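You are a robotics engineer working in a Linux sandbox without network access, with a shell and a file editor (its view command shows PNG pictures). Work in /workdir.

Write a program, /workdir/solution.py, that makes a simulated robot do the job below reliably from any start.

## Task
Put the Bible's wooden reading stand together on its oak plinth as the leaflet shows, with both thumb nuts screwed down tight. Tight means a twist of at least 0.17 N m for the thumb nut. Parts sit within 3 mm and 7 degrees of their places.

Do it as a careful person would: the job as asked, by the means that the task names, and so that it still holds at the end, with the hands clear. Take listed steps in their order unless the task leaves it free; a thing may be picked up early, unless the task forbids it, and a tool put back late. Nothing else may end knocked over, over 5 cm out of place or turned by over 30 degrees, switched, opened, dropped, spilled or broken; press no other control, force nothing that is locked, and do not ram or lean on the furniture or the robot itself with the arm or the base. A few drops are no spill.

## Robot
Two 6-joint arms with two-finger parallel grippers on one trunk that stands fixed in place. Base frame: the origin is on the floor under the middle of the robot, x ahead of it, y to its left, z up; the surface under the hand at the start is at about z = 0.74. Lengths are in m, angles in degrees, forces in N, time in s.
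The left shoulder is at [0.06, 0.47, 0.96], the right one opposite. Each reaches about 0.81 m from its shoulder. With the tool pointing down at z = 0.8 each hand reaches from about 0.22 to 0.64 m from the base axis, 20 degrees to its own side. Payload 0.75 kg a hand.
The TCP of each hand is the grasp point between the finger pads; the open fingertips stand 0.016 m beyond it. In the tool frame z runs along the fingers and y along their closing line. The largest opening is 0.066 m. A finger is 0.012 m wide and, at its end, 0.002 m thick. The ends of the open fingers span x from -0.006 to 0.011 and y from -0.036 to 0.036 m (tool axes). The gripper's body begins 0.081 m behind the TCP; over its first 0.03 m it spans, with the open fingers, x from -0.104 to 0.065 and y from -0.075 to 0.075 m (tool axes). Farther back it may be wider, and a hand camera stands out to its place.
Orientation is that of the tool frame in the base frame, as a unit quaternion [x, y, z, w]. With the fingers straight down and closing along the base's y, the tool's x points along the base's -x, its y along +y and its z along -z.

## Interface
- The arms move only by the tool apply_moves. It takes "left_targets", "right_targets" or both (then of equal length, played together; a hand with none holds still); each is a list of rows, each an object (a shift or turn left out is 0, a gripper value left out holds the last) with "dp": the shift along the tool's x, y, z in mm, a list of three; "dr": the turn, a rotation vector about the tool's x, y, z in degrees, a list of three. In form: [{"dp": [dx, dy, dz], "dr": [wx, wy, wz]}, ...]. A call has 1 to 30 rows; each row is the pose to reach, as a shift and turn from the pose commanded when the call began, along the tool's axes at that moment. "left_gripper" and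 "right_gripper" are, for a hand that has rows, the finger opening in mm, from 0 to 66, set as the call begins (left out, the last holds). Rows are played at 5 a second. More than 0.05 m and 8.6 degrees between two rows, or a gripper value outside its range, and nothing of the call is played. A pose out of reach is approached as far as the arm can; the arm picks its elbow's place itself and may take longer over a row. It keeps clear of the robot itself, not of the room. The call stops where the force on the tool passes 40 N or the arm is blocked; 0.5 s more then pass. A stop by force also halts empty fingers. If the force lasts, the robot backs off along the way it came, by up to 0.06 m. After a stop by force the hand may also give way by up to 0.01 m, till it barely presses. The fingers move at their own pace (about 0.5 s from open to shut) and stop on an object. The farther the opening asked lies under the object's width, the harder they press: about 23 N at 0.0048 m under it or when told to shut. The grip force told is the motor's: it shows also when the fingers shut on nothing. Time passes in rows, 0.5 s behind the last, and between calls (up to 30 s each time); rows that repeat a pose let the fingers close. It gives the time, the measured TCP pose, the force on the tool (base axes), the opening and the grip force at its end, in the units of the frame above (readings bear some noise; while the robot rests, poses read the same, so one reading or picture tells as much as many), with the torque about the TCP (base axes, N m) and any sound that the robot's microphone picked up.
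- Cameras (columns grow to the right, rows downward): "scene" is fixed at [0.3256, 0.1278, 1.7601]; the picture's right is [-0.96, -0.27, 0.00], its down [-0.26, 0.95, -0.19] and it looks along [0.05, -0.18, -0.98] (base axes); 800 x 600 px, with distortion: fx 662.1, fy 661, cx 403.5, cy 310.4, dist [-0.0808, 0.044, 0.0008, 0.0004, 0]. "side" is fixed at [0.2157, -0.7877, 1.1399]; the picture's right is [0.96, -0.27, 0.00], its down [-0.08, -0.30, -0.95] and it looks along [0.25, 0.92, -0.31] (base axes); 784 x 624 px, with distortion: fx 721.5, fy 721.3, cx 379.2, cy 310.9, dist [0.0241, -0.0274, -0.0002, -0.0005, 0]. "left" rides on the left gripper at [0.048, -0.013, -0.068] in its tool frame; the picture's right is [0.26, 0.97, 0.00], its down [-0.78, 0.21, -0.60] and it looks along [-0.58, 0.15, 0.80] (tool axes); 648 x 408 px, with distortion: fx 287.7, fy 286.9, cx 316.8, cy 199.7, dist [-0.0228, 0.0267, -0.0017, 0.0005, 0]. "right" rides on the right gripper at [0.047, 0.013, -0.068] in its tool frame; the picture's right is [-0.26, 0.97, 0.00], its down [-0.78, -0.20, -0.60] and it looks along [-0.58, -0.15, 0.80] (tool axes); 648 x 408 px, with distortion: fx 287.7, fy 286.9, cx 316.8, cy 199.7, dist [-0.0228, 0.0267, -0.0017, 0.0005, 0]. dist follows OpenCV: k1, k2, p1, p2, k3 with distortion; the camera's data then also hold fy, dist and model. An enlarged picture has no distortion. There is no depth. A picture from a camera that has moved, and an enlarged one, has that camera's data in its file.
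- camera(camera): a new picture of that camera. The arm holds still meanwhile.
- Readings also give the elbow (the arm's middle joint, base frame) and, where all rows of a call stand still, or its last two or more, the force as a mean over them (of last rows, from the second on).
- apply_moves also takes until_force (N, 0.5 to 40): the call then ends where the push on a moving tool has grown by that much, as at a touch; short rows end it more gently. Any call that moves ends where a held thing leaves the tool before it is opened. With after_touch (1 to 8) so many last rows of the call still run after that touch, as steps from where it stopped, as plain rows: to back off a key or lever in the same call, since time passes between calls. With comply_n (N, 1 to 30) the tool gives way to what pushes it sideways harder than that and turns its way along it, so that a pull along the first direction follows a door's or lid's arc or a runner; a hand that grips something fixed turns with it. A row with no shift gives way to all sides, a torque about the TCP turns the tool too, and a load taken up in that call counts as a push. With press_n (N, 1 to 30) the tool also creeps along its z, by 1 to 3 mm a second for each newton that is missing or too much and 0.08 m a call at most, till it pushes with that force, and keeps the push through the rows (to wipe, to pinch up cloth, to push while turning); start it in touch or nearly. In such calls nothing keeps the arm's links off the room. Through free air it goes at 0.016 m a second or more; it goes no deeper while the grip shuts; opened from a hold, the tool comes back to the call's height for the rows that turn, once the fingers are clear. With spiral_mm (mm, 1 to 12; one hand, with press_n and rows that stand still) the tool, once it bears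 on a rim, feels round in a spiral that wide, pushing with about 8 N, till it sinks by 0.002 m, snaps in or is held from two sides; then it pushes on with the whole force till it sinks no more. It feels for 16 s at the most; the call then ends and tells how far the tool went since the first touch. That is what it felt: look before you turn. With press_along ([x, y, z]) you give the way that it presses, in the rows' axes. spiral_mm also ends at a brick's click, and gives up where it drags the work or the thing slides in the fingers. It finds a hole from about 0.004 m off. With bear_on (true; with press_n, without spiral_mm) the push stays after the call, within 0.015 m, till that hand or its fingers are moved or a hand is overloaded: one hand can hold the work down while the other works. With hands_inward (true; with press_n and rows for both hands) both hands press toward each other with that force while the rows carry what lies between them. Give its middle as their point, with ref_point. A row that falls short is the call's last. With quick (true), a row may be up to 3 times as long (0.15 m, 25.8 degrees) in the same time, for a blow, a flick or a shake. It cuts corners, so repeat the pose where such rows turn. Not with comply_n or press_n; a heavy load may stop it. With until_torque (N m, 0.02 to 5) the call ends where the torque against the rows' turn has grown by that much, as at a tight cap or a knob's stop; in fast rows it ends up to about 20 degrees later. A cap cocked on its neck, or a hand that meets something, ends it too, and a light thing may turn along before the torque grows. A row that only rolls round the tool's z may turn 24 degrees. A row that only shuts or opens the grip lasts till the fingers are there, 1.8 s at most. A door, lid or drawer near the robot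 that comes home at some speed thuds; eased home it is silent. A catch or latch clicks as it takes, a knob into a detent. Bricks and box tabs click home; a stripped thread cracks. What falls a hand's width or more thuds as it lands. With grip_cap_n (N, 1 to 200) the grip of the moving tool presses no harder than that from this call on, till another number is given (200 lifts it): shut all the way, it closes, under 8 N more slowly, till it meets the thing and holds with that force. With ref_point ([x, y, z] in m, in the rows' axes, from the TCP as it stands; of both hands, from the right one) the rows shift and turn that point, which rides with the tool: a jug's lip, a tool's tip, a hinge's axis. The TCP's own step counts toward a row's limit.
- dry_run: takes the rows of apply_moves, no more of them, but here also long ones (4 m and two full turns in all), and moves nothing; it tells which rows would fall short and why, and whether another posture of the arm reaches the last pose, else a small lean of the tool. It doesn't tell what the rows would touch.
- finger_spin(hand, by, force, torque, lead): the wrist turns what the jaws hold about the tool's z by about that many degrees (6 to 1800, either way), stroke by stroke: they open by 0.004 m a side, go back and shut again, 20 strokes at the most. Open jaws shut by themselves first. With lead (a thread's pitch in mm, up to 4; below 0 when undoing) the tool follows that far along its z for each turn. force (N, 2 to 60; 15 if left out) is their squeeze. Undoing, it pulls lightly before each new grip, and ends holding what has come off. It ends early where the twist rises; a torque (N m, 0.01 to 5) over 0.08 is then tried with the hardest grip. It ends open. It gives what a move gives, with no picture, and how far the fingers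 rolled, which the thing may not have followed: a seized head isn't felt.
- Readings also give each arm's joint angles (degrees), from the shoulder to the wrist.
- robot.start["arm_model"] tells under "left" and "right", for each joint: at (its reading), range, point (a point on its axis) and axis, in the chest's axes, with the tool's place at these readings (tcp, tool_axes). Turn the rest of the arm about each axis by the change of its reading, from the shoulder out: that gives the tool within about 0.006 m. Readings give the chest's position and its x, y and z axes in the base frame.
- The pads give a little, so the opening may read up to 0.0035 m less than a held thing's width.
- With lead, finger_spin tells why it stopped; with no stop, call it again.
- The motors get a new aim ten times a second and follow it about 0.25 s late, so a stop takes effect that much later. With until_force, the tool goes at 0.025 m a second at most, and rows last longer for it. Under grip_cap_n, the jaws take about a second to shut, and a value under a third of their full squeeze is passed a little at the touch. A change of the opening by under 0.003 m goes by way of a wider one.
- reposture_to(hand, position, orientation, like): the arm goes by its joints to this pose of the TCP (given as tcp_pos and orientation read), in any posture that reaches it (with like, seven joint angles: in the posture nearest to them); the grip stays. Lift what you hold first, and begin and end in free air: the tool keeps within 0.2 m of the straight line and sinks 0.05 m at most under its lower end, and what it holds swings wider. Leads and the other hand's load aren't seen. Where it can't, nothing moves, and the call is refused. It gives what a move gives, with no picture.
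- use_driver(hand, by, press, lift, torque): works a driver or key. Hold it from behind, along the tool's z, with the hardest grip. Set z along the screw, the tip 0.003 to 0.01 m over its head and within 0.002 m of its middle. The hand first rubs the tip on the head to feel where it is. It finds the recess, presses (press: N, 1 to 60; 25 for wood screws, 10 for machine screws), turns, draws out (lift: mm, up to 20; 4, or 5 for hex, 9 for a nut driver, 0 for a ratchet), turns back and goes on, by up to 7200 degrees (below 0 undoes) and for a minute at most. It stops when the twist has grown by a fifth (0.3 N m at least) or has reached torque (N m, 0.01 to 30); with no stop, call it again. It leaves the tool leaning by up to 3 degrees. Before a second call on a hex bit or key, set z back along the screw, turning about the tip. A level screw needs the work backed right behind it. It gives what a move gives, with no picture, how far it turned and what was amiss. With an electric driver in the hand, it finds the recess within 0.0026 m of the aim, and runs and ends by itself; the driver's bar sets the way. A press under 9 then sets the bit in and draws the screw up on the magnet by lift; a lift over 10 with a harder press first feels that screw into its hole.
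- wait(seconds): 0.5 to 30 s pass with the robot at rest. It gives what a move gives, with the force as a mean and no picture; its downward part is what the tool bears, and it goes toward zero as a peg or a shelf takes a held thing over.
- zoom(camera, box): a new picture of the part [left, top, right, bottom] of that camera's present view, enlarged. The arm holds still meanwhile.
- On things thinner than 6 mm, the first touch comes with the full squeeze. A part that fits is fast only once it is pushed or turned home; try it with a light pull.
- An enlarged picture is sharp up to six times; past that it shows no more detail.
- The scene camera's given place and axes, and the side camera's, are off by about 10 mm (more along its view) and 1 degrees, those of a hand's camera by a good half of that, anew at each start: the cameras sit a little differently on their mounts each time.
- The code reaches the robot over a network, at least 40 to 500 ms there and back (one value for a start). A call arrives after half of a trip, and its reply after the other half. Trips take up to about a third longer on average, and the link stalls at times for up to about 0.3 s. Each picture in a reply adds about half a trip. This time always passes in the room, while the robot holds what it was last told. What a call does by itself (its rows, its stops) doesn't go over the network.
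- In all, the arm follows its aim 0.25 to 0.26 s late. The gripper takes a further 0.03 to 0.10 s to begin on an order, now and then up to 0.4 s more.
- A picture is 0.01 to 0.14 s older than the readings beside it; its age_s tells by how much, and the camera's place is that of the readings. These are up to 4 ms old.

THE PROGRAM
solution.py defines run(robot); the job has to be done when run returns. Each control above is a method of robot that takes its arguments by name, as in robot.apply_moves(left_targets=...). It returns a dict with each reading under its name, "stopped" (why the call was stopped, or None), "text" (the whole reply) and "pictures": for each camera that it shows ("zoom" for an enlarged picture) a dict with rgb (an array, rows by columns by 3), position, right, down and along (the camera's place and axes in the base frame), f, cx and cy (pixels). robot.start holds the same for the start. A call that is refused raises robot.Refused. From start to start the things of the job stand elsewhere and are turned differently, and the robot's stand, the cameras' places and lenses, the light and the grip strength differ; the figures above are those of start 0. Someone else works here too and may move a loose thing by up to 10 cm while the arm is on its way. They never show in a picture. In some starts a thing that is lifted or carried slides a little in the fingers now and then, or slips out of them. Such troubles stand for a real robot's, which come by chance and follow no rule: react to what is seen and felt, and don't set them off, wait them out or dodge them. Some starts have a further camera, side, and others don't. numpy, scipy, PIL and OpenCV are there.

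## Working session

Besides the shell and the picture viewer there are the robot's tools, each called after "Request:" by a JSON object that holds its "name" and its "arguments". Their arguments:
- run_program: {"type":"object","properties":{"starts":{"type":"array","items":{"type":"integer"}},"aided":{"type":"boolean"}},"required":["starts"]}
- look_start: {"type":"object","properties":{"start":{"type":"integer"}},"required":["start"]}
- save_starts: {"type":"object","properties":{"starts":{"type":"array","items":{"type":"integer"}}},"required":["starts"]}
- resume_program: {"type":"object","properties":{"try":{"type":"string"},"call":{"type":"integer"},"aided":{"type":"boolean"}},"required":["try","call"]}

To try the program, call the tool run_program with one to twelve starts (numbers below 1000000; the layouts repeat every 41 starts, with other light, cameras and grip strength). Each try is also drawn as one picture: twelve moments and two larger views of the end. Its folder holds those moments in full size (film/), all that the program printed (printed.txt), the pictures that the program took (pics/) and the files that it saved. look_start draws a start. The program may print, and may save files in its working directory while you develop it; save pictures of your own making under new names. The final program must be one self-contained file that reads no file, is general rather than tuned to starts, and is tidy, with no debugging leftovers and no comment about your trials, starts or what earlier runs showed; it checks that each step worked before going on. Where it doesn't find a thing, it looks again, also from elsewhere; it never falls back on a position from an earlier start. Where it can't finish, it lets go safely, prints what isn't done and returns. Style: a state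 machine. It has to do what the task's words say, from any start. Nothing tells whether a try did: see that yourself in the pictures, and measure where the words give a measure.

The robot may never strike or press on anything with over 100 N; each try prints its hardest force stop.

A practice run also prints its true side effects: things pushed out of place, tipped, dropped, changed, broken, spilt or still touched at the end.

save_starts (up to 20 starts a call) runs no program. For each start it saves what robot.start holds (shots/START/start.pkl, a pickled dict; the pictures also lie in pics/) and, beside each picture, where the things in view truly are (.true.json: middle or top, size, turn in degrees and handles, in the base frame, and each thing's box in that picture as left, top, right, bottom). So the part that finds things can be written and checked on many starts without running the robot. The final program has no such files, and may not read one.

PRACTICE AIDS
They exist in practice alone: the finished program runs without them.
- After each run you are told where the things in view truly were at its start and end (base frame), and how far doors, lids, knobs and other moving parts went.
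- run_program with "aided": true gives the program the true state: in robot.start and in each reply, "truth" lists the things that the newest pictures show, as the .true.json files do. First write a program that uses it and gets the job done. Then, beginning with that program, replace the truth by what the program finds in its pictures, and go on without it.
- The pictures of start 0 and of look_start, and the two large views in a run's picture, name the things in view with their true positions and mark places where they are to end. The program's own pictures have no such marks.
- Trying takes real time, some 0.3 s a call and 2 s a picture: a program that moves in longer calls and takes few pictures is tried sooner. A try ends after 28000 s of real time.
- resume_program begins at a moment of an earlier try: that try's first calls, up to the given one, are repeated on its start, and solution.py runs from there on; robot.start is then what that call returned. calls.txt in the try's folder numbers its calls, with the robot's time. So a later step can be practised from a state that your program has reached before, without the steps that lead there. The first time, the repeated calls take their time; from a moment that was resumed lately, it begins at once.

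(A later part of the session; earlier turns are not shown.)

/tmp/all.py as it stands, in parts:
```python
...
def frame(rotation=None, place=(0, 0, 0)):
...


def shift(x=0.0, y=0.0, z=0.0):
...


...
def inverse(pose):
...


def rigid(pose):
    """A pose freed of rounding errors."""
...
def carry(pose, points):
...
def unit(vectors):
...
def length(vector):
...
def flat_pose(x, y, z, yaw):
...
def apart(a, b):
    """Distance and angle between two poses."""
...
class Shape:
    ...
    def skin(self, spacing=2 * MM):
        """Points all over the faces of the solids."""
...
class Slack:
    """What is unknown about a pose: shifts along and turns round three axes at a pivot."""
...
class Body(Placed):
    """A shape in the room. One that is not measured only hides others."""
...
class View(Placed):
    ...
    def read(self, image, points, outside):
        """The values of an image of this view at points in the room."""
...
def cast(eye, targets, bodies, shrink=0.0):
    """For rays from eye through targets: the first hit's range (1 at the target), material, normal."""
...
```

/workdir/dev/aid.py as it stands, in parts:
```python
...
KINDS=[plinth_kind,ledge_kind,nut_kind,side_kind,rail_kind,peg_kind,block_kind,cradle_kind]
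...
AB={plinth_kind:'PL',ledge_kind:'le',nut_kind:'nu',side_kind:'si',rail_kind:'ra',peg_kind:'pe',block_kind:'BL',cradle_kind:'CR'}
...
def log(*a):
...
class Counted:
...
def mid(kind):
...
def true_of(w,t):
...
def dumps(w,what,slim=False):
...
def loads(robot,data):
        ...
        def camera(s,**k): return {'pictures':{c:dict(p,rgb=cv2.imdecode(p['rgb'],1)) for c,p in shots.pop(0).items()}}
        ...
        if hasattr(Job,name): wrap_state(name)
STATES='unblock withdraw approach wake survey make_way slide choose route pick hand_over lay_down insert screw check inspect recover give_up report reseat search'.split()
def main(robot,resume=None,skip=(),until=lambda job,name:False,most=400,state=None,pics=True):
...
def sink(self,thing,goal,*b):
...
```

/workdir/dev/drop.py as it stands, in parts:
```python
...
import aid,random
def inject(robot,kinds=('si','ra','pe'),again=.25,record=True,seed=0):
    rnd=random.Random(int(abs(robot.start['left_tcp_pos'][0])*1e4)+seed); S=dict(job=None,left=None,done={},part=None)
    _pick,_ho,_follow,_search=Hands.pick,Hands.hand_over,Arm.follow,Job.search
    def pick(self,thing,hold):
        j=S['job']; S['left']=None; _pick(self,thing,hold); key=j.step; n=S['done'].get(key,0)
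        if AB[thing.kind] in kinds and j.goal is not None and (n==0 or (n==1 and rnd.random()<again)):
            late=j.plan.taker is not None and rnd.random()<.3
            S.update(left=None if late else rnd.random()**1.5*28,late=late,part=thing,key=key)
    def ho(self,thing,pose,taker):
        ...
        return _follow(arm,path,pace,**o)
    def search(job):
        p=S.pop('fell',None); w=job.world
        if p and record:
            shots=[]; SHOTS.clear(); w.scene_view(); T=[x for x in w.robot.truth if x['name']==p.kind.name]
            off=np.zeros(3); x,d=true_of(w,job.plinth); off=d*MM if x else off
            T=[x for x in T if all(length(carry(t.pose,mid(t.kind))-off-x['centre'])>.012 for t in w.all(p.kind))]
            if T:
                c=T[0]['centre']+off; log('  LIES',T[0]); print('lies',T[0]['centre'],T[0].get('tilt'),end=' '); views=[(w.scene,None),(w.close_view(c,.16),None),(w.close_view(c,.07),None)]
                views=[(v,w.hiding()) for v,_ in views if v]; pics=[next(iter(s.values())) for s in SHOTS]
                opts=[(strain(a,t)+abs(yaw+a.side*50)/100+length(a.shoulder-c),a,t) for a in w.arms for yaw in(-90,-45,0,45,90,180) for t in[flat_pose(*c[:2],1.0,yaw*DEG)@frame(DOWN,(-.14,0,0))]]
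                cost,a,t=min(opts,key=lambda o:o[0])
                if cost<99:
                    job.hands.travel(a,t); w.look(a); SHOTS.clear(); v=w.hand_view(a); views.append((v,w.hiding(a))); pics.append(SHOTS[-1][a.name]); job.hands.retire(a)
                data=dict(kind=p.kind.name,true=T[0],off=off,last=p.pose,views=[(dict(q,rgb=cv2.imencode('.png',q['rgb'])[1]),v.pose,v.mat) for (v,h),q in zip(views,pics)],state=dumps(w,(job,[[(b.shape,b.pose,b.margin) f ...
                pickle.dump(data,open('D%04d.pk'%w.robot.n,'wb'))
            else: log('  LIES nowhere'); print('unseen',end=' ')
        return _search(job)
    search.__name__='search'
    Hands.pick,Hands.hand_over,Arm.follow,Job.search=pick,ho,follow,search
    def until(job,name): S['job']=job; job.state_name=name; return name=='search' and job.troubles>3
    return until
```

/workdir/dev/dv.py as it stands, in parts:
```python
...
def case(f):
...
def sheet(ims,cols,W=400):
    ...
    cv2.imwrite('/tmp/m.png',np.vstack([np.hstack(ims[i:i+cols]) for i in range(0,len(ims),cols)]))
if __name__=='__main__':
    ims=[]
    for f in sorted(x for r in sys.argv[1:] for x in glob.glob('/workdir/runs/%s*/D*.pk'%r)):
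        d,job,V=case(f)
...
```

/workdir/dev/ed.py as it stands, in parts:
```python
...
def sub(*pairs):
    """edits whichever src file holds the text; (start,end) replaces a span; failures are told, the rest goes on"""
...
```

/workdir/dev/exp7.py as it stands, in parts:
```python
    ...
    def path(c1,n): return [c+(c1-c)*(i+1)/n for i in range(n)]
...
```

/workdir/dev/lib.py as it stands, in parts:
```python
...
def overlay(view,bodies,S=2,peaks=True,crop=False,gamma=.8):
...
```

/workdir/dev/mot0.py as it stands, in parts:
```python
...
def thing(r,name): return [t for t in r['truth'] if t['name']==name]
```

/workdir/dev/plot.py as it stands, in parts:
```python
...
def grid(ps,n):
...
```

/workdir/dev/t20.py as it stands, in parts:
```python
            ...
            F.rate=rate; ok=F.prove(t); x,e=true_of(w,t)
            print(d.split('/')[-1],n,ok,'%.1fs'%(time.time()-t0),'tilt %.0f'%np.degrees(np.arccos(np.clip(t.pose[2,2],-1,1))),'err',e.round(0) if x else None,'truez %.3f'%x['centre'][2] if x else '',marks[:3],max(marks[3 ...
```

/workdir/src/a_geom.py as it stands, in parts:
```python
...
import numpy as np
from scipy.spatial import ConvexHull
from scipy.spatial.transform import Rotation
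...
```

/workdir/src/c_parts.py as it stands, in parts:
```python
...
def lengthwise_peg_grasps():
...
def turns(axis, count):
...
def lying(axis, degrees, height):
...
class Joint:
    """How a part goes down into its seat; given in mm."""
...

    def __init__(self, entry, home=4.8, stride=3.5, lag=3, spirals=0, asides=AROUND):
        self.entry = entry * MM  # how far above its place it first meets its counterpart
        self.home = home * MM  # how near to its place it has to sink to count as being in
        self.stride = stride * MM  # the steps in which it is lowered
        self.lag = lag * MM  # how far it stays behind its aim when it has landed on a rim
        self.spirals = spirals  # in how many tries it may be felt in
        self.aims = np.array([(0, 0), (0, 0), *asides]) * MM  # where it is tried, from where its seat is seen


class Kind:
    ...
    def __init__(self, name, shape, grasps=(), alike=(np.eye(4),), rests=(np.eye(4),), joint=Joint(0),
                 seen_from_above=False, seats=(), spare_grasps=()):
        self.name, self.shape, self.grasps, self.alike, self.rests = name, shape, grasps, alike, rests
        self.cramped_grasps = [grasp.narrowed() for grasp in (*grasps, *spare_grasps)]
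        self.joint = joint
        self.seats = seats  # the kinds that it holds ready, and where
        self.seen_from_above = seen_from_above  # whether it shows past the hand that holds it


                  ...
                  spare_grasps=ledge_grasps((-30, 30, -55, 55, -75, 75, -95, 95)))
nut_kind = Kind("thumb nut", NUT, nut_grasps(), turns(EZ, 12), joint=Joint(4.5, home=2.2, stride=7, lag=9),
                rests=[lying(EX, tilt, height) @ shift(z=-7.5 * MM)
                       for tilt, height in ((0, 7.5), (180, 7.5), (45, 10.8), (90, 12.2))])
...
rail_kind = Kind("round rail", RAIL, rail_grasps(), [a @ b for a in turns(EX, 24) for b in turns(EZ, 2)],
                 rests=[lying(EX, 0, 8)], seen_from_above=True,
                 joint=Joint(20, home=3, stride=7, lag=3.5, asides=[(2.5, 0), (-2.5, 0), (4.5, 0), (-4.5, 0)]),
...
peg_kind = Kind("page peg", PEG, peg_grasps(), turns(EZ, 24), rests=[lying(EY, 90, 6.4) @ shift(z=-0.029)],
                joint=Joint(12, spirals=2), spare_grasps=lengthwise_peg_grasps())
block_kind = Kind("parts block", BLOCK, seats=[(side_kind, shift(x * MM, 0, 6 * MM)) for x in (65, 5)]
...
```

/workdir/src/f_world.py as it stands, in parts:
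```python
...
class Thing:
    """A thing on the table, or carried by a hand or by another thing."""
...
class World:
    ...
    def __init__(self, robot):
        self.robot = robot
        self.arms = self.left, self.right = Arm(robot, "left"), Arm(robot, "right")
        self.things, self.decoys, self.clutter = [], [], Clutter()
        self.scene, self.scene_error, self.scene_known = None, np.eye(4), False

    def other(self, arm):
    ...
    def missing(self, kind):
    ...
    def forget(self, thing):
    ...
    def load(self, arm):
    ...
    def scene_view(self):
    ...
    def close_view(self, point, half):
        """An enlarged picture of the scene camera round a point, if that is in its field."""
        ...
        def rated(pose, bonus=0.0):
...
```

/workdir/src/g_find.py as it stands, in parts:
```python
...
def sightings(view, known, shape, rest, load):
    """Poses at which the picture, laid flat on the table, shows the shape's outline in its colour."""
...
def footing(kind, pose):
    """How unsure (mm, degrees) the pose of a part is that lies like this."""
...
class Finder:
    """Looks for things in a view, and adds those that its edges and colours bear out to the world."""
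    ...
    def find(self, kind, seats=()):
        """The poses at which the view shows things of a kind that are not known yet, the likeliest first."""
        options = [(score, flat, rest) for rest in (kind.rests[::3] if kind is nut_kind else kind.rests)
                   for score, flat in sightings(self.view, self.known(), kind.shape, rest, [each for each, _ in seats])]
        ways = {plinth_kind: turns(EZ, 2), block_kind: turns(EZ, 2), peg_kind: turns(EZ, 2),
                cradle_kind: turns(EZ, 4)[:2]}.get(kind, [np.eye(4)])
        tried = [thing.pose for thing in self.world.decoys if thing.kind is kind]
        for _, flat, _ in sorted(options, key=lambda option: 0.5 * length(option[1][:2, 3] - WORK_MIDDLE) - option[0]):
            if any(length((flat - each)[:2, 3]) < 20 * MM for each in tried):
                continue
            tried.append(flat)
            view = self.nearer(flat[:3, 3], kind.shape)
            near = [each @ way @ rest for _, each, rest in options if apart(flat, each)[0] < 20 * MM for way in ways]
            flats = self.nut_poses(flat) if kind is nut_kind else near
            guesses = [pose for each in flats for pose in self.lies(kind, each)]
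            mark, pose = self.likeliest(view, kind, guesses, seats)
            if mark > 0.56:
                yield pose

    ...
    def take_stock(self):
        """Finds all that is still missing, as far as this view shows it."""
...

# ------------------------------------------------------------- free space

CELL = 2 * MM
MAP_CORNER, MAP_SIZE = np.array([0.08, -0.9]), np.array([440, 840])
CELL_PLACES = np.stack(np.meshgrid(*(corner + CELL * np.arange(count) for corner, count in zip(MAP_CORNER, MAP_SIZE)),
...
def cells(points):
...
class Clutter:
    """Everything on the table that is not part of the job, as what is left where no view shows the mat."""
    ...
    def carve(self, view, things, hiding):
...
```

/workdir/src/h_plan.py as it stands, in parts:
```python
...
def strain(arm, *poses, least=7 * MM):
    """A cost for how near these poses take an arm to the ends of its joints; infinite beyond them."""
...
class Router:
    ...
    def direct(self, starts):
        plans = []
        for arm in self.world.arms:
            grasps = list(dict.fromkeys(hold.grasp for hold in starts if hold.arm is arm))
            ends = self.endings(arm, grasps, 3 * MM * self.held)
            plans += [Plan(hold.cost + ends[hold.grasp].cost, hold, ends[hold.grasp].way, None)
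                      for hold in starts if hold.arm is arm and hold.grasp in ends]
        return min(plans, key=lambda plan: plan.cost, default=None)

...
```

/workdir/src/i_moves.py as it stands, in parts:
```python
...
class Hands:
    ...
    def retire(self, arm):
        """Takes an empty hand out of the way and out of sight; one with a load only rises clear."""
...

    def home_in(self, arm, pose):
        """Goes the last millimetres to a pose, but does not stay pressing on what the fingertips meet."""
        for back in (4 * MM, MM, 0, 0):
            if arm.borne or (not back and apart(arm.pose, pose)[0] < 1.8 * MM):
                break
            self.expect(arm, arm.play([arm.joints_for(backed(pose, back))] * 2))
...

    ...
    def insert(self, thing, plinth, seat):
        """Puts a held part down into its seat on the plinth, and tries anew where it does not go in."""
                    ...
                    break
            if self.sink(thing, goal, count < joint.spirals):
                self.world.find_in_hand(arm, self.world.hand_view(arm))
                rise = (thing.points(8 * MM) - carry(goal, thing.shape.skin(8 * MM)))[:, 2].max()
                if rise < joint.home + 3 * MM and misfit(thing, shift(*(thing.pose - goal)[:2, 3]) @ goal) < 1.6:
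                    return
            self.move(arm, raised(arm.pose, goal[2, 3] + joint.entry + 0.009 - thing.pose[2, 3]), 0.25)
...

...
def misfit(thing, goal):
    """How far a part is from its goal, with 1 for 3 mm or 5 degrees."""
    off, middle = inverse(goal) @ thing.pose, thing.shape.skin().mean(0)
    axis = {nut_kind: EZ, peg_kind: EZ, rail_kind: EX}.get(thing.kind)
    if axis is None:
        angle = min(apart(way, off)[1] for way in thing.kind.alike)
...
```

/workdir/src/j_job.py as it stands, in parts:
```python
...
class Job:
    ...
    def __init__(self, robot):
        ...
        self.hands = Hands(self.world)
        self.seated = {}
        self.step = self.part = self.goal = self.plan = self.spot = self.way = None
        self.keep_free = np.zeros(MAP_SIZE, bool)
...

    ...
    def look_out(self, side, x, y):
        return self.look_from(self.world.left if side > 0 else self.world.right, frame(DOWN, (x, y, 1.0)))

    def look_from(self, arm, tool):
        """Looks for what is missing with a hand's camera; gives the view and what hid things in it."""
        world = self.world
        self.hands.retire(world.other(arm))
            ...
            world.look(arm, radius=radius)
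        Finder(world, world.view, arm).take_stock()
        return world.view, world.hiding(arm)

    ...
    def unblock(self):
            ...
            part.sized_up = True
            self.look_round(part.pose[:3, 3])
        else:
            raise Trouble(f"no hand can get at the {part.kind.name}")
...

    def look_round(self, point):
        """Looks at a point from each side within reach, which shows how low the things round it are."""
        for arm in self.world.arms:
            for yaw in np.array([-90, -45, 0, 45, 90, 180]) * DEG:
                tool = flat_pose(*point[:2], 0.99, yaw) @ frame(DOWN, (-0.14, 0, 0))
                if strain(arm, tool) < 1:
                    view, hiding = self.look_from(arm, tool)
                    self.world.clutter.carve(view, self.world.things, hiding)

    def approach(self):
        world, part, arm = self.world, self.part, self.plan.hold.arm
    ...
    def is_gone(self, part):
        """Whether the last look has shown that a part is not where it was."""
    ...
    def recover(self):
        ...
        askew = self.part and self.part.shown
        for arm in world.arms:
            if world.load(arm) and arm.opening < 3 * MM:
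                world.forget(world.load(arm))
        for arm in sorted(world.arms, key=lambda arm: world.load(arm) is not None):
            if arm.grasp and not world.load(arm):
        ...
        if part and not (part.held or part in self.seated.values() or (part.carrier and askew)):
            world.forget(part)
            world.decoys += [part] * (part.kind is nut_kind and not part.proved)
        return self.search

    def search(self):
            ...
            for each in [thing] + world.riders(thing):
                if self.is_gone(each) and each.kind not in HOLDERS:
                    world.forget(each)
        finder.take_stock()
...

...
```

```bash
cd /workdir/dev; cat > /tmp/e.py <<'EOF'
from ed import sub
sub('''from scipy.spatial import ConvexHull''','''from scipy.ndimage import gaussian_filter
from scipy.spatial import ConvexHull''')
sub('''    def __init__(self, entry, home=4.8, stride=3.5, lag=3, spirals=0, asides=AROUND):
        self.entry = entry * MM  # how far above its place it first meets its counterpart
        self.home = home * MM  # how near to its place it has to sink to count as being in
''','''    def __init__(self, entry, home=4.8, play=12, stride=3.5, lag=3, spirals=0, asides=AROUND):
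        self.entry = entry * MM  # how far above its place it first meets its counterpart
        self.home = home * MM  # how near to its place it has to sink to count as being in
        self.play = play * MM  # how far aside of its aim it may then be
''')
sub('''                 seen_from_above=False, seats=(), spare_grasps=()):''','''                 seen_from_above=False, seats=(), spare_grasps=(), axis=None):''')
sub('''        self.joint = joint
''','''        self.joint = joint
        self.axis = axis  # that of a round part
''')
sub('''turns(EZ, 12), joint=Joint(4.5, home=2.2, stride=7, lag=9),
''','''turns(EZ, 12), axis=EZ,
                joint=Joint(4.5, home=2.2, play=3.2, stride=7, lag=9),
''')
sub('''rests=[lying(EX, 0, 8)], seen_from_above=True,''','''rests=[lying(EX, 0, 8)], seen_from_above=True, axis=EX,''')
sub('''spare_grasps=lengthwise_peg_grasps())''','''spare_grasps=lengthwise_peg_grasps(), axis=EZ)''')
sub('''    off, middle = inverse(goal) @ thing.pose, thing.shape.skin().mean(0)
    axis = {nut_kind: EZ, peg_kind: EZ, rail_kind: EX}.get(thing.kind)
''','''    off, middle, axis = inverse(goal) @ thing.pose, thing.shape.skin().mean(0), thing.kind.axis
''')
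sub('''                if rise < joint.home + 3 * MM and misfit(thing, shift(*(thing.pose - goal)[:2, 3]) @ goal) < 1.6:
''','''                if rise < joint.home + 3 * MM and misfit(thing, shift(*(thing.pose - goal)[:2, 3]) @ goal) < 1.6:
''')
sub('''            if self.sink(thing, goal, count < joint.spirals):''','''            if self.sink(thing, goal, count < joint.spirals) and length((thing.pose - goal)[:2, 3]) < joint.play:''')
sub('''        self.things, self.decoys, self.clutter = [], [], Clutter()
''','''        self.things, self.decoys, self.clutter = [], [], Clutter()
        self.ground = np.ones(MAP_SIZE, bool)  # where missing things may be
''')
sub('''            if any(length((flat - each)[:2, 3]) < 20 * MM for each in tried):
''','''            if not self.world.ground[cells(flat[:3, 3])] or any(apart(flat, each)[0] < 25 * MM for each in tried):
''') if 0 else None
sub('''                   for score, flat in sightings(self.view, self.known(), kind.shape, rest, [each for each, _ in seats])]
''','''                   for score, flat in sightings(self.view, self.known(), kind.shape, rest, [each for each, _ in seats])
                   if self.world.ground[cells(flat[:3, 3])]]
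''')
sub('''

# ------------------------------------------------------------- free space
''','''

class Tracer:
    """Looks for a part that may lie in any way, even lean on others, in several views of one place."""

    STEP, SIZE = 4 * MM, (80, 80, 56)

    def __init__(self, world, kind, place, views):
        known = [Body(thing.shape, thing.pose, measured=False) for thing in world.things]
        self.kind, self.place, self.alike = kind, place, world.all(kind)
        self.sights = [(view, known + hiding) for view, hiding in views]
        self.eyes = np.array([view.pose[:3, 3] for view, _ in views])
        self.corner = np.r_[place[:2] - self.STEP * self.SIZE[0] / 2, TABLE - 3 * self.STEP]
        self.grid = self.corner + self.STEP * np.indices(self.SIZE).reshape(3, -1).T
        self.random, skin = np.random.default_rng(1), kind.shape.skin(4 * MM)
        self.middle, self.sizes = skin.mean(0), np.ptp(skin, axis=0)
        self.skin = self.random.permutation(skin)[:200] - self.middle
        for view, _ in views:
            view.guess, view.slacks = view.pose, []

    def credit(self, view, others):
        """How much a view speaks for the part's being at each point of the grid."""
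        material = self.kind.shape.material
        reach, behind, _ = cast(view.pose[:3, 3], self.grid, others)
        shows = view.read(view.shows(material), self.grid, -1)
        credit = np.select([self.grid[:, 2] < TABLE - MM, (shows < 0) | (reach < 1), shows == 0, behind == material],
                           [-2, 0, -1.5, 0.2], 1).reshape(self.SIZE)
        credit[[0, -1]] = credit[:, [0, -1]] = credit[:, :, -1] = -2
        return credit.astype(np.float32)

    def scores(self, credits, spots, turned):
        """How much of the pictures the part would explain with its middle at these spots, turned like this."""
        axes, rays = turned.as_matrix(), spots[:, None] - self.eyes
        points = self.skin @ axes.transpose(0, 2, 1) + spots[:, None]
        index = np.ravel_multi_index(((points - self.corner) / self.STEP).round().astype(int).T, self.SIZE, "clip")
        areas = np.linalg.norm(unit(rays) @ axes / self.sizes, axis=-1)
        nearness = np.sum((self.place - self.eyes) ** 2, -1) / np.sum(rays ** 2, -1)
        return np.sum(areas * nearness * credits[index].mean(0), 1)

    def guesses(self):
        """Poses that have climbed from random starts to where they explain the most, the best first."""
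        credits = np.stack([self.credit(*sight) for sight in self.sights], -1)
        spots = self.grid[np.argsort(-gaussian_filter(credits.sum(-1), 2).ravel())[:3000]]
        turned = Rotation.from_quat(self.random.normal(size=(len(spots), 4)))
        for blur in (1.5, 1.0, 0.5):
            blurred = gaussian_filter(credits, (blur, blur, blur, 0)).reshape(len(self.grid), -1)
            best = self.scores(blurred, spots, turned)
            for reach in np.geomspace(4 * blur, blur / 2, 40):
                shifts, twists = reach * self.random.normal(size=(2, len(spots), 3))
                tried = spots + 2 * MM * shifts, Rotation.from_rotvec(3 * DEG * twists) * turned
                scores = self.scores(blurred, *tried)
                gain = scores > best
                spots[gain], turned[gain], best[gain] = tried[0][gain], tried[1][gain], scores[gain]
            kept = np.argsort(-best)[:len(best) // 3]
            spots, turned = spots[kept], turned[kept]
        return [frame(axes, spot) @ shift(*-self.middle) for axes, spot in zip(turned.as_matrix(), spots)]

    def rate(self, guess):
        """Fits the part's edges to all the views; gives a mark and the pose."""
        body = Body(self.kind.shape, guess, [Slack(carry(guess, self.middle), 5, 5)])
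        fit([(view, [body] + others) for view, others in self.sights], 20)
        new = all(misfit(thing, body.pose) > 3 for thing in self.alike)
        return new * body.seen * body.support / (body.seen + 4), body.pose

    def find(self):
        """The part's pose, if the views bear one out."""
        kind, guesses = self.kind, []
        for guess in self.guesses():
            if len(guesses) < 8 and all(misfit(Thing(kind, guess), other) > 4 for other in guesses):
                guesses.append(guess)
        mark, pose = max(map(self.rate, guesses), key=lambda rated: rated[0])
        ways = [np.eye(4)] if kind.axis is None else turns(kind.axis, 180)
        level = max((rigid(pose @ way) for way in ways), key=lambda each: each[2, :3] @ kind.rests[0][2, :3])
        return level if mark > 0.58 else None


# ------------------------------------------------------------- free space
''')
sub('''        self.seated = {}
''','''        self.seated, self.last_places = {}, {}
''')
sub('''        return self.look_from(self.world.left if side > 0 else self.world.right, frame(DOWN, (x, y, 1.0)))

    def look_from(self, arm, tool):
        """Looks for what is missing with a hand's camera; gives the view and what hid things in it."""
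''','''        """Looks for what is missing with a hand's camera."""
        arm = self.world.left if side > 0 else self.world.right
        view, hiding = self.look_from(arm, frame(DOWN, (x, y, 1.0)))
        Finder(self.world, view, arm).take_stock()
        return view, hiding

    def look_round(self, point):
        """Looks at a point from each side within reach."""
        tools = [flat_pose(*point[:2], 0.99, yaw * DEG) @ frame(DOWN, (-0.14, 0, 0))
                 for yaw in (-90, -45, 0, 45, 90, 180)]
        return [self.look_from(arm, tool) for arm in self.world.arms for tool in tools if strain(arm, tool) < 1]

    def look_from(self, arm, tool):
        """Gives the view of a hand's camera from a pose, and what hid things in it."""
''')
sub('''        Finder(world, world.view, arm).take_stock()
        return world.view''','''        return world.view''')
sub('''            self.look_round(part.pose[:3, 3])
''','''            for view, hiding in self.look_round(part.pose[:3, 3]):
                world.clutter.carve(view, world.things, hiding)
''')
sub('''    def look_round(self, point):
        """Looks at a point from each side within reach, which shows how low the things round it are."""
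        for arm in self.world.arms:
            for yaw in np.array([-90, -45, 0, 45, 90, 180]) * DEG:
                tool = flat_pose(*point[:2], 0.99, yaw) @ frame(DOWN, (-0.14, 0, 0))
                if strain(arm, tool) < 1:
                    view, hiding = self.look_from(arm, tool)
                    self.world.clutter.carve(view, self.world.things, hiding)

''','')
sub('''        for arm in world.arms:
            if world.load(arm) and arm.opening < 3 * MM:
                world.forget(world.load(arm))
''','''        fallen = next((thing for thing in world.things if thing.held and thing.carrier.opening < 3 * MM), None)
        if fallen:
            self.lose(fallen)
            world.ground = world.clutter.floor
''')
sub('''            world.forget(part)
            world.decoys += [part] * (part.kind is nut_kind and not part.proved)
        return self.search
''','''            self.lose(part)
            world.decoys += [part] * (part.kind is nut_kind and not part.proved)
        empty = not any(thing.held for thing in world.things)
        return self.trace if empty and (fallen or self.troubles % 2 == 0) else self.search

    def lose(self, part):
        self.last_places[part.kind] = np.r_[part.points().mean(0)[:2], TABLE + 0.04]
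        self.world.forget(part)

    def trace(self):
        """Looks from all sides for parts that have fallen or been knocked, round where they were last."""
        world = self.world
        for kind, place in self.last_places.items():
            if kind in (side_kind, rail_kind, peg_kind) and world.missing(kind):
                views = self.look_round(place)
                self.hands.clear_away()
                views += [(view, world.hiding()) for view in [world.close_view(place, 0.17)] if view]
                pose = Tracer(world, kind, place, views).find() if views else None
                if pose is not None:
                    world.add(kind, pose).freedom = footing(kind, pose)
        return self.search
''')
sub('''                if self.is_gone(each) and each.kind not in HOLDERS:
                    world.forget(each)''','''                if self.is_gone(each) and each.kind not in HOLDERS:
                    self.lose(each)''')
sub('''        for arm in self.world.arms:
            self.hands.retire(arm)
        self.world.scene_view()
''','''        self.hands.clear_away()
        self.world.scene_view()
''')
sub('''        for arm in self.world.arms:
            self.hands.retire(arm)
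        return self.report
''','''        self.hands.clear_away()
        return self.report
''')
sub('''    def home_in(self, arm, pose):''','''    def clear_away(self):
        for arm in self.world.arms:
            self.retire(arm)

    def home_in(self, arm, pose):''')
EOF
./py /tmp/e.py; sed -i "s/reseat search'/reseat search trace'/" aid.py
cat > sk.py <<'EOF'
from dv import *
if __name__=='__main__':
    ims=[]
    for f in sorted(x for r in sys.argv[1:] for x in glob.glob('/workdir/runs/%s*/D*.pk'%r)):
        d,job,V=case(f); w=job.world; kind=[k for k in KINDS if k.name==d['kind']][0]
        c=d['true']['centre']+d['off']; place=np.r_[carry(d['last'],mid(kind))[:2],.78]
        t0=time.time(); T=Tracer(w,kind,c+(.04,-.03,0),[V[1],V[-1]]); q=T.find()
        print(f.split('/')[-2],f[-7:-3],'tilt',d['true'].get('tilt'),'%.1fs'%(time.time()-t0), q is not None and (((carry(q,mid(kind))-c)/MM).round(),'tilt %.0f'%(np.arccos(q[2,2])/DEG)))
EOF
./py sk.py 039; grep -h "DROP #\|LIES" ../runs/039*/log.txt | cut -c1-200
```

```text
039_start44 0176 tilt 0 6.4s (array([ 2.,  1., -0.]), 'tilt 0')
039_start45 0384 tilt 0 6.0s (array([-1.,  1.,  1.]), 'tilt 0')
039_start52 0207 tilt 90 5.4s (array([ 0.,  1., -0.]), 'tilt 90')
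039_start52 0486 tilt 85 6.8s (array([ 1.,  0., -1.]), 'tilt 85')
039_start54 0178 tilt 28 6.8s (array([1., 0., 1.]), 'tilt 28')
039_start57 0157 tilt 8 6.8s (array([-36.,  36.,   7.]), 'tilt 30')
  DROP #165 si p[583.3  58.5 881. ] r[  5.14  -3.89 -92.42]
  LIES {'name': 'notched side', 'centre': [0.579, 0.064, 0.828], 'size': [0.012, 0.11, 0.14], 'yaw': -92.0, 'tilt': 0, 'foot_top_z': [0.758, 0.898]}
  DROP #373 si p[590.6  55.7 794.8] r[  0.53   6.29 -93.6 ]
  LIES {'name': 'notched side', 'centre': [0.588, 0.054, 0.828], 'size': [0.012, 0.11, 0.14], 'yaw': -95.0, 'tilt': 0, 'foot_top_z': [0.758, 0.898]}
  DROP #196 si p[ 493.3 -229.3  794.4] r[  2.91   2.94 -88.56]
  LIES {'name': 'notched side', 'centre': [0.552, -0.142, 0.746], 'size': [0.012, 0.11, 0.14], 'yaw': 52.0, 'tilt': 90, 'foot_top_z': [0.74, 0.752]}
  DROP #475 si p[ 487.7 -216.8  790.8] r[  3.75   3.56 -89.78]
  LIES {'name': 'notched side', 'centre': [0.527, -0.24, 0.766], 'size': [0.012, 0.11, 0.14], 'yaw': -81.0, 'tilt': 85, 'foot_top_z': [0.751, 0.781]}
  DROP #167 si p[607.2 192.4 918.9] r[ 13.51   1.45 -91.19]
  LIES {'name': 'notched side', 'centre': [0.608, 0.207, 0.822], 'size': [0.012, 0.11, 0.14], 'yaw': -88.0, 'tilt': 28, 'foot_top_z': [0.758, 0.887]}
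  DROP #145 si p[552.9 113.3 916.7] r[  7.53   3.87 -91.93]
  LIES {'name': 'notched side', 'centre': [0.561, 0.078, 0.816], 'size': [0.012, 0.11, 0.14], 'yaw': -103.0, 'tilt': 8, 'foot_top_z': [0.746, 0.886]}
```

```bash
cd /workdir/dev; python3 - <<'EOF'
s=open('drop.py').read()
a=s.index('    def search(job):'); b=s.index("    search.__name__")
s=s[:a]+'''    _find=Tracer.find
    def find(T):
        w=S['job'].world; t0=time.time(); R=[]; rate=T.rate
        T.rate=lambda g:(R.append(rate(g)),R[-1])[1]
        q=_find(T); x,d=true_of(w,Thing(T.kind,q)) if q is not None else (None,None)
        o='TRACE #%d %s %d views %.0fs marks %s '%(w.robot.n,AB[T.kind],len(T.sights),time.time()-t0,np.round([r[0] for r in R],2))+('off %s tilt %s at %s'%(d.round(),x.get('tilt'),x['centre']) if x else str(q is not None))
        log('  '+o); print(o[o.index('marks')+5:] if q is None else 'traced %.2f %s'%(max(r[0] for r in R),x and (d.round(),x.get('tilt'))),end=' ')
        V=[]
        for v,o in T.sights:
            u=copy.copy(v); u.rgb=cv2.imencode('.png',v.rgb.round().astype(np.uint8))[1]; u.__dict__.pop('materials',0); u.__dict__.pop('greys',0); V.append((u,[(b.shape,b.pose,b.margin) for b in o[len(w.things):]]))
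        pickle.dump(dumps(w,(S['job'],T.kind,T.place,V,q,w.robot.truth)),open('T%04d.pk'%w.robot.n,'wb'))
        return q
    Tracer.find=find
    def search(job):
        fake={k:p for k,p in job.seated.items() if p.pose[2,3]==0}
        r=_search(job); job.seated.update(fake); return r
'''+s[b:]
s=s.replace("def inject(robot,kinds=('si','ra','pe'),again=.25,record=True,seed=0):","def inject(robot,kinds=('si','ra','pe'),again=.25,seed=0,last=9):")
s=s.replace("return name=='search' and job.troubles>3","return (name=='recover' and job.troubles>4) or (name=='route' and job.step>last if job.step else False)")
open('drop.py','w').write(s)
EOF
cat > tv.py <<'EOF'
from dv import *
def tcase(f):
    class R: Refused=KeyError; truth=None
    job,kind,place,V,q,tr=loads(R(),pickle.load(open(f,'rb'))); job.world.robot.truth=tr
    for v,_ in V: v.rgb=cv2.imdecode(v.rgb,1).astype(np.float32)
    return job,kind,place,[(v,[Body(s,p,measured=False,margin=m) for s,p,m in h]) for v,h in V],q
def files(args): return sorted(x for r in args for x in glob.glob('/workdir/runs/%s*/T%s*.pk'%(r.split(':')+[''])[0:2].__class__((r.split(':')+[''])[:2]).__class__ and tuple((r.split(':')+[''])[:2])))
def files(args): return sorted(x for r in args for x in glob.glob('/workdir/runs/%s*/T*%s.pk'%tuple((r.split(':')+[''])[:2])))
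if __name__=='__main__':
    ims=[]; al='-a' in sys.argv
    for f in files([a for a in sys.argv[1:] if a[0]!='-']):
        job,kind,place,V,q=tcase(f); known=[Body(t.shape,t.pose,measured=False) for t in job.world.things]
        for v,h in V if al else V[-1:]:
            im=overlay(v,[Body(kind.shape,q)]+known+h,S=1) if q is not None else np.ascontiguousarray(v.rgb[:,:,::-1].astype(np.uint8))
            cv2.putText(im,f.split('/')[-2][2:]+' '+f[-7:-3]+' '+AB[kind],(5,30),0,1.1,(0,255,255),2); ims.append(im)
    sheet(ims,4)
EOF
sed -i '/__class__/d' tv.py
cat > ../solution.py <<'EOF'
import sys; sys.path.insert(0,'/workdir/dev')
from drop import *
def run(robot):
    main(robot,skip=(1,2),until=inject(robot,kinds=('si',),again=0,last=4),most=600)
EOF
./py -c "import drop, tv"
```

```text
(no output)
```

Request:
{"name": "run_program", "arguments": {"starts": [44,45,52,54,57], "aided": true}}

```text
start 44: the program ran to its end; ended at 723 s after 352 calls; force stops 0; side effects: none; picture: runs/040_start44/film.png
truly, at the start (base frame, m): oak plinth middle [0.602, -0.185, 0.762], turned -86.0 degrees; notched side middle [0.582, 0.092, 0.816], turned -99.0 degrees; page peg middle [0.563, 0.161, 0.775], turned -99.0 degrees; notched side middle [0.573, 0.033, 0.816], turned -99.0 degrees; page peg middle [0.619, 0.152, 0.775], turned -99.0 degrees; round rail middle [0.357, 0.066, 0.76], turned -82.0 degrees; round rail middle [0.405, 0.072, 0.76], turned -82.0 degrees; round rail middle [0.333, -0.073, 0.748], turned -69.0 degrees; ledge bar middle [0.424, -0.21, 0.747], turned -81.0 degrees; thumb nut middle [0.313, -0.094, 0.747], turned -108.0 degrees; thumb nut middle [0.327, -0.176, 0.747], turned 117.0 degrees; bread table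 middle [0.39, 0.51, 0.758], turned -94.0 degrees; lampstand middle [0.39, 0.44, 0.767], turned -84.0 degrees; tabernacle base middle [0.545, 0.537, 0.749], turned -90.0 degrees; tin lid middle [0.615, -0.44, 0.749], turned 90.0 degrees; basin foot middle [0.39, 0.375, 0.754], turned -90.0 degrees
truly, at the end (base frame, m): oak plinth middle [0.467, -0.28, 0.762], turned -87.0 degrees; notched side middle [0.483, -0.193, 0.817], turned -87.0 degrees; page peg middle [0.563, 0.161, 0.775], turned -99.0 degrees; notched side middle [0.573, -0.01, 0.764], turned 96.0 degrees; page peg middle [0.619, 0.152, 0.775], turned -99.0 degrees; round rail middle [0.357, 0.066, 0.76], turned -82.0 degrees; round rail middle [0.405, 0.072, 0.76], turned -82.0 degrees; round rail middle [0.431, -0.549, 0.748], turned 0.0 degrees; ledge bar middle [0.409, -0.282, 0.766], turned 93.0 degrees; thumb nut middle [0.313, -0.094, 0.747], turned -108.0 degrees; thumb nut middle [0.327, -0.176, 0.747], turned 117.0 degrees; pillar middle [0.504, 0.309, 0.786], turned -90.0 degrees; pillar middle [0.548, 0.309, 0.786], turned -90.0 degrees; rail cradle middle [0.405, 0.072, 0.75], turned -82.0 degrees; parts block middle [0.582, 0.098, 0.749], turned -99.0 degrees; wash basin middle [0.427, 0.309, 0.757], turned -90.0 degrees
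DROP si #166 hand_over: Trouble: the notched side has left the left hand
traced 0.82 (array([-3., -6.,  1.]), 0) #186 unblock: Trouble: no hand can get at the notched side
traced 0.83 (array([-4., -6.,  2.]), 0) #203 unblock: Trouble: no hand can get at the notched side
#297 choose: Trouble: the notched side is not to be found
#312 unblock: Trouble: no hand can get at the notched side
traced 0.88 (array([-6., -5.,  9.]), 90) #325 unblock: Trouble: no hand can get at the notched side
#339 unblock: Trouble: no hand can get at the notched side
traced 0.88 (array([-5., -5.,  8.]), 90) #352 unblock: Trouble: no hand can get at the notched side
HALT == #352 720s/758s recover si

start 45: the program ran to its end; ended at 671 s after 419 calls; force stops 0; side effects: none; picture: runs/040_start45/film.png
truly, at the start (base frame, m): oak plinth middle [0.563, -0.25, 0.762], turned 92.0 degrees; notched side middle [0.601, 0.041, 0.816], turned -93.0 degrees; page peg middle [0.576, 0.108, 0.775], turned -93.0 degrees; notched side middle [0.597, -0.019, 0.816], turned -93.0 degrees; page peg middle [0.632, 0.104, 0.775], turned -93.0 degrees; round rail middle [0.311, 0.067, 0.748], turned 98.0 degrees; round rail middle [0.413, 0.106, 0.76], turned -93.0 degrees; round rail middle [0.461, 0.103, 0.76], turned -93.0 degrees; ledge bar middle [0.423, -0.215, 0.747], turned -89.0 degrees; thumb nut middle [0.368, -0.072, 0.747], turned 28.0 degrees; thumb nut middle [0.363, -0.196, 0.747], turned 3.0 degrees; rail cradle middle [0.413, 0.106, 0.75], turned -93.0 degrees; tin lid middle [0.615, -0.44, 0.749], turned 90.0 degrees; bronze altar middle [0.353, 0.309, 0.758], turned -97.0 degrees; parts block middle [0.6, 0.046, 0.749], turned -93.0 degrees; wash basin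 middle [0.427, 0.309, 0.757], turned -90.0 degrees
truly, at the end (base frame, m): oak plinth middle [0.473, -0.31, 0.762], turned 89.0 degrees; notched side middle [0.451, -0.395, 0.817], turned 89.0 degrees; page peg middle [0.573, 0.11, 0.775], turned -93.0 degrees; notched side middle [0.452, -0.225, 0.817], turned 89.0 degrees; page peg middle [0.629, 0.107, 0.775], turned -94.0 degrees; round rail middle [0.328, 0.07, 0.748], turned 98.0 degrees; round rail middle [0.408, 0.096, 0.764], turned -87.0 degrees; round rail middle [0.462, 0.103, 0.76], turned -93.0 degrees; ledge bar middle [0.531, -0.311, 0.766], turned -91.0 degrees; thumb nut middle [0.37, -0.069, 0.747], turned 27.0 degrees; thumb nut middle [0.339, -0.142, 0.747], turned 2.0 degrees; bread table middle [0.39, 0.51, 0.758], turned -94.0 degrees; lampstand middle [0.39, 0.44, 0.767], turned -84.0 degrees; tin lid middle [0.615, -0.44, 0.749], turned 90.0 degrees; rail cradle middle [0.414, 0.106, 0.75], turned -93.0 degrees; basin foot middle [0.39, 0.375, 0.754], turned -90.0 degrees
#39 approach: Trouble: the right camera does not show the ledge bar where it should be
#82 pick: Trouble: the thumb nut has left the right hand
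#157 insert: Trouble: the ledge bar has left the right hand
DROP si #229 hand_over: Trouble: the notched side has left the left hand
traced 0.85 (array([ 1.,  1., -5.]), 20) DROP si #333 insert: Trouble: the notched side has left the right hand
traced 0.77 (array([ 0., -0.,  0.]), 103) HALT == #419 671s/731s route ra

start 52: the program ran to its end; ended at 755 s after 381 calls; force stops 0; side effects: none; picture: runs/040_start52/film.png
truly, at the start (base frame, m): oak plinth middle [0.63, -0.077, 0.762], turned -81.0 degrees; notched side middle [0.624, 0.215, 0.816], turned -88.0 degrees; page peg middle [0.592, 0.279, 0.775], turned -88.0 degrees; notched side middle [0.626, 0.155, 0.816], turned -88.0 degrees; page peg middle [0.648, 0.281, 0.775], turned -88.0 degrees; round rail middle [0.421, 0.195, 0.76], turned -87.0 degrees; round rail middle [0.469, 0.197, 0.76], turned -87.0 degrees; round rail middle [0.517, 0.199, 0.76], turned -87.0 degrees; ledge bar middle [0.45, -0.108, 0.747], turned -82.0 degrees; thumb nut middle [0.352, 0.176, 0.747], turned -53.0 degrees; thumb nut middle [0.374, -0.193, 0.747], turned -92.0 degrees; rail cradle middle [0.469, 0.197, 0.75], turned -87.0 degrees; bronze altar middle [0.403, 0.409, 0.758], turned -97.0 degrees; wash basin middle [0.477, 0.409, 0.757], turned -90.0 degrees; basin rest middle [0.477, 0.409, 0.747], turned -90.0 degrees; pillar middle [0.554, 0.409, 0.786], turned -90.0 degrees
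truly, at the end (base frame, m): oak plinth middle [0.507, -0.352, 0.762], turned -81.0 degrees; notched side middle [0.515, -0.265, 0.817], turned -82.0 degrees; page peg middle [0.593, 0.279, 0.775], turned -88.0 degrees; notched side middle [0.55, -0.139, 0.746], turned -141.0 degrees; page peg middle [0.649, 0.281, 0.775], turned -88.0 degrees; round rail middle [0.421, 0.195, 0.76], turned -87.0 degrees; round rail middle [0.469, 0.197, 0.76], turned -87.0 degrees; round rail middle [0.517, 0.199, 0.76], turned -87.0 degrees; ledge bar middle [0.45, -0.36, 0.766], turned 99.0 degrees; thumb nut middle [0.352, 0.176, 0.747], turned -53.0 degrees; thumb nut middle [0.374, -0.193, 0.747], turned -92.0 degrees; tin lid middle [0.665, -0.34, 0.749], turned 90.0 degrees; lampstand middle [0.44, 0.54, 0.767], turned -84.0 degrees; flask cap middle [0.665, -0.415, 0.748], turned 90.0 degrees; bread table middle [0.44, 0.61, 0.758], turned -94.0 degrees; basin foot middle [0.44, 0.475, 0.754], turned -90.0 degrees
DROP si #184 insert: Trouble: the notched side has left the right hand
traced 0.81 (array([-11.,   6.,  -2.]), 90) #275 unblock: Trouble: no hand can get at the notched side
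#297 unblock: Trouble: no hand can get at the notched side
traced 0.85 (array([-11.,   6.,   0.]), 90) #328 unblock: Trouble: no hand can get at the notched side
#350 unblock: Trouble: no hand can get at the notched side
traced 0.85 (array([-11.,   6.,   0.]), 90) #381 unblock: Trouble: no hand can get at the notched side
HALT == #381 753s/765s recover si

start 54: the program ran to its end; ended at 777 s after 398 calls; force stops 0; side effects: none; picture: runs/040_start54/film.png
truly, at the start (base frame, m): oak plinth middle [0.54, -0.101, 0.762], turned -96.0 degrees; notched side middle [0.608, 0.195, 0.816], turned -102.0 degrees; page peg middle [0.593, 0.265, 0.775], turned -102.0 degrees; notched side middle [0.595, 0.136, 0.816], turned -102.0 degrees; page peg middle [0.648, 0.253, 0.775], turned -102.0 degrees; round rail middle [0.359, 0.191, 0.76], turned -112.0 degrees; round rail middle [0.317, 0.208, 0.748], turned 77.0 degrees; round rail middle [0.448, 0.155, 0.76], turned -112.0 degrees; ledge bar middle [0.392, -0.126, 0.747], turned -83.0 degrees; thumb nut middle [0.316, -0.035, 0.747], turned 58.0 degrees; thumb nut middle [0.307, -0.123, 0.747], turned -32.0 degrees; rail cradle middle [0.403, 0.173, 0.75], turned -112.0 degrees; bronze altar middle [0.353, 0.409, 0.758], turned -97.0 degrees; wash basin middle [0.427, 0.409, 0.757], turned -90.0 degrees; pillar middle [0.504, 0.409, 0.786], turned -90.0 degrees; basin rest middle [0.427, 0.409, 0.747], turned -90.0 degrees
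truly, at the end (base frame, m): oak plinth middle [0.425, -0.225, 0.762], turned -97.0 degrees; notched side middle [0.457, -0.143, 0.817], turned -97.0 degrees; page peg middle [0.594, 0.268, 0.776], turned -102.0 degrees; notched side middle [0.605, 0.26, 0.808], turned -103.0 degrees; page peg middle [0.647, 0.256, 0.776], turned -103.0 degrees; round rail middle [0.359, 0.191, 0.76], turned -112.0 degrees; round rail middle [0.317, 0.208, 0.748], turned 77.0 degrees; round rail middle [0.448, 0.155, 0.76], turned -112.0 degrees; ledge bar middle [0.368, -0.218, 0.766], turned 83.0 degrees; thumb nut middle [0.316, -0.035, 0.747], turned 58.0 degrees; thumb nut middle [0.303, -0.125, 0.747], turned -33.0 degrees; rail cradle middle [0.403, 0.173, 0.75], turned -112.0 degrees; parts block middle [0.607, 0.2, 0.749], turned -102.0 degrees; pillar middle [0.504, 0.409, 0.786], turned -90.0 degrees; wash basin middle [0.427, 0.409, 0.757], turned -90.0 degrees; pillar middle [0.548, 0.409, 0.786], turned -90.0 degrees
#41 pick: Trouble: the right camera does not show the ledge bar where it should be
DROP si #159 hand_over: Trouble: the notched side has left the left hand
traced 0.79 (array([ -4., -10.,  -0.]), 49) #241 unblock: Trouble: no hand can get at the notched side
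#283 choose: Trouble: the notched side is not to be found
traced 0.83 (array([ -4., -10.,   1.]), 49) traced 0.72 (array([ -4., -23.,  -8.]), 7) #315 unblock: Trouble: no hand can get at the notched side
#366 unblock: Trouble: no hand can get at the notched side
traced 0.74 (array([ -5., -10.,   2.]), 49) traced 0.69 (array([ -6., -25., -11.]), 7) #398 unblock: Trouble: no hand can get at the notched side
HALT == #398 776s/902s recover si

start 57: the program ran to its end; ended at 270 s after 196 calls; force stops 0; side effects: none; picture: runs/040_start57/film.png
truly, at the start (base frame, m): oak plinth middle [0.548, -0.241, 0.762], turned -85.0 degrees; notched side middle [0.563, 0.087, 0.816], turned -102.0 degrees; page peg middle [0.548, 0.156, 0.775], turned -102.0 degrees; notched side middle [0.55, 0.028, 0.816], turned -102.0 degrees; page peg middle [0.603, 0.144, 0.775], turned -102.0 degrees; round rail middle [0.34, 0.085, 0.76], turned -101.0 degrees; round rail middle [0.387, 0.075, 0.76], turned -101.0 degrees; round rail middle [0.434, 0.066, 0.76], turned -101.0 degrees; ledge bar middle [0.361, -0.27, 0.747], turned -68.0 degrees; thumb nut middle [0.277, -0.095, 0.747], turned 130.0 degrees; thumb nut middle [0.267, -0.343, 0.747], turned 164.0 degrees; bread table middle [0.34, 0.46, 0.758], turned -94.0 degrees; tabernacle base middle [0.495, 0.487, 0.749], turned -90.0 degrees; tin lid middle [0.565, -0.49, 0.749], turned 90.0 degrees; lampstand middle [0.34, 0.39, 0.767], turned -84.0 degrees; flask cap middle [0.565, -0.565, 0.748], turned 90.0 degrees
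truly, at the end (base frame, m): oak plinth middle [0.469, -0.315, 0.762], turned -87.0 degrees; notched side middle [0.561, 0.078, 0.816], turned -102.0 degrees; page peg middle [0.549, 0.156, 0.775], turned -102.0 degrees; notched side middle [0.589, 0.089, 0.824], turned -92.0 degrees; page peg middle [0.604, 0.145, 0.775], turned -104.0 degrees; round rail middle [0.34, 0.085, 0.76], turned -101.0 degrees; round rail middle [0.387, 0.075, 0.76], turned -101.0 degrees; round rail middle [0.434, 0.066, 0.76], turned -101.0 degrees; ledge bar middle [0.411, -0.318, 0.766], turned -87.0 degrees; thumb nut middle [0.277, -0.095, 0.747], turned 130.0 degrees; thumb nut middle [0.267, -0.343, 0.747], turned 164.0 degrees; bread table middle [0.34, 0.46, 0.758], turned -94.0 degrees; lampstand middle [0.34, 0.39, 0.767], turned -84.0 degrees; tabernacle base middle [0.495, 0.487, 0.749], turned -90.0 degrees; basin foot middle [0.34, 0.325, 0.754], turned -90.0 degrees; flask cap middle [0.565, -0.565, 0.748], turned 90.0 degrees
DROP si #148 hand_over: Trouble: the notched side has left the left hand
traced 0.76 (array([-4., 17.,  0.]), 44) #174 unblock: Trouble: no hand can get at the notched side
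#182 unblock: Trouble: no hand can get at the notched side
#189 unblock: Trouble: no hand can get at the notched side
#196 unblock: Trouble: no hand can get at the notched side
HALT == #196 249s/303s recover si
```

```bash
cd /workdir/dev; ./py tv.py 040_start44:186 040_start44 040_start45 040_start52:199 040_start54 040_start57; ls ../runs/040*/T*.pk | cut -c9-; cat t18.py
```

```text
040_start44/T0175.pk
040_start44/T0192.pk
040_start44/T0314.pk
040_start44/T0341.pk
040_start45/T0235.pk
040_start45/T0358.pk
040_start52/T0202.pk
040_start52/T0309.pk
040_start52/T0362.pk
040_start54/T0171.pk
040_start54/T0292.pk
040_start54/T0300.pk
040_start54/T0375.pk
040_start54/T0383.pk
040_start57/T0161.pk
"""offline planner from the checkpoint after a real survey"""
from t14 import *
from aid import loads
def walk(job,st=None,verbose=False):
    w=job.world; st=st or job.make_way; o=''; T0=time.time()
    for t in w.things: t.__dict__.setdefault('sized_up',False)
    job.__dict__.setdefault('unblockings',0)
    job.look_round=lambda p: out.append('LOOKROUND')
    out=[]
    try:
      for it in range(200):
        n=st.__name__; p=job.part; t0=time.time()
        if n=='slide': job.plinth.put(job.way[1][-1]); o+='\n   SLIDE%s'%(job.plinth.pose[:2,3].round(2)); st=job.make_way
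        elif n=='approach': h=job.plan.hold; p.carrier,p.local=h.arm,inverse(h.grasp.pose); h.arm.grasp=h.grasp; h.arm.joints=h.arm.joints_for(frame(DOWN,(.35,.3*h.arm.side,1))); o+='\n   %s %s'%(AB[p.kind],hd(h)); st=job.route
        elif n=='hand_over': h=job.plan.taker; p.carrier,p.local=h.arm,inverse(h.grasp.pose); h.arm.grasp=h.grasp; o+=' >%s %.1f'%(hd(h),job.plan.cost); st=job.route
        elif n=='lay_down': p.carrier,p.local=None,job.spot; o+=' lay%s'%job.spot[:2,3].round(2); st=job.make_way
        elif n=='insert': p.carrier,p.local=job.plinth,STEPS[job.step][1]; job.seated[job.step]=p; o+=' in %.1f'%job.plan.cost; job.progress(); st=job.choose
        elif n in('screw','check'): job.seated[job.step]=p; st=job.choose
        elif n=='inspect': break
        else:
            if n=='unblock': o+='\n   UNBLOCK:%s'%AB[p.kind]
            st=st()
            if out: o+='\n   '+out.pop()
        if time.time()-t0>5: o+=' (%s %.0fs)'%(n,time.time()-t0)
    except Trouble as e: o+='\n TROUBLE %s %s'%(e,job.part and job.part.pose[:3,3].round(3))
    return '%.0fs '%(time.time()-T0)+(o if verbose else ' '.join(x.strip() if x.split()[0][:2].isupper() else x.split()[0]+':'+''.join(c[0] for c in x.replace('>',' ').split() if c[:2] in('l[','r['))+('_' if 'lay' in x else '') for x in o.split('\n') if x.strip()))
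if __name__=='__main__':
  V='-v' in sys.argv
  for run in [a for a in sys.argv[1:] if a!='-v']:
    run,_,n=run.partition(':')
    for d in sorted(glob.glob('/workdir/runs/%s*'%run)):
        f=sorted(glob.glob(d+'/c*.ck')); f=[x for x in f if int(x.split('/')[-1][1:5])<=int(n)][-1] if n else [x for x in f if 'make_way' in x][0]
        class R: Refused=KeyError; truth=None
        job,_,state=loads(R(),open(f,'rb').read()); w=job.world
        print(d.split('/')[-1],[k.name for k in NEEDED if w.missing(k)] or '',walk(job,verbose=V),flush=True)
```

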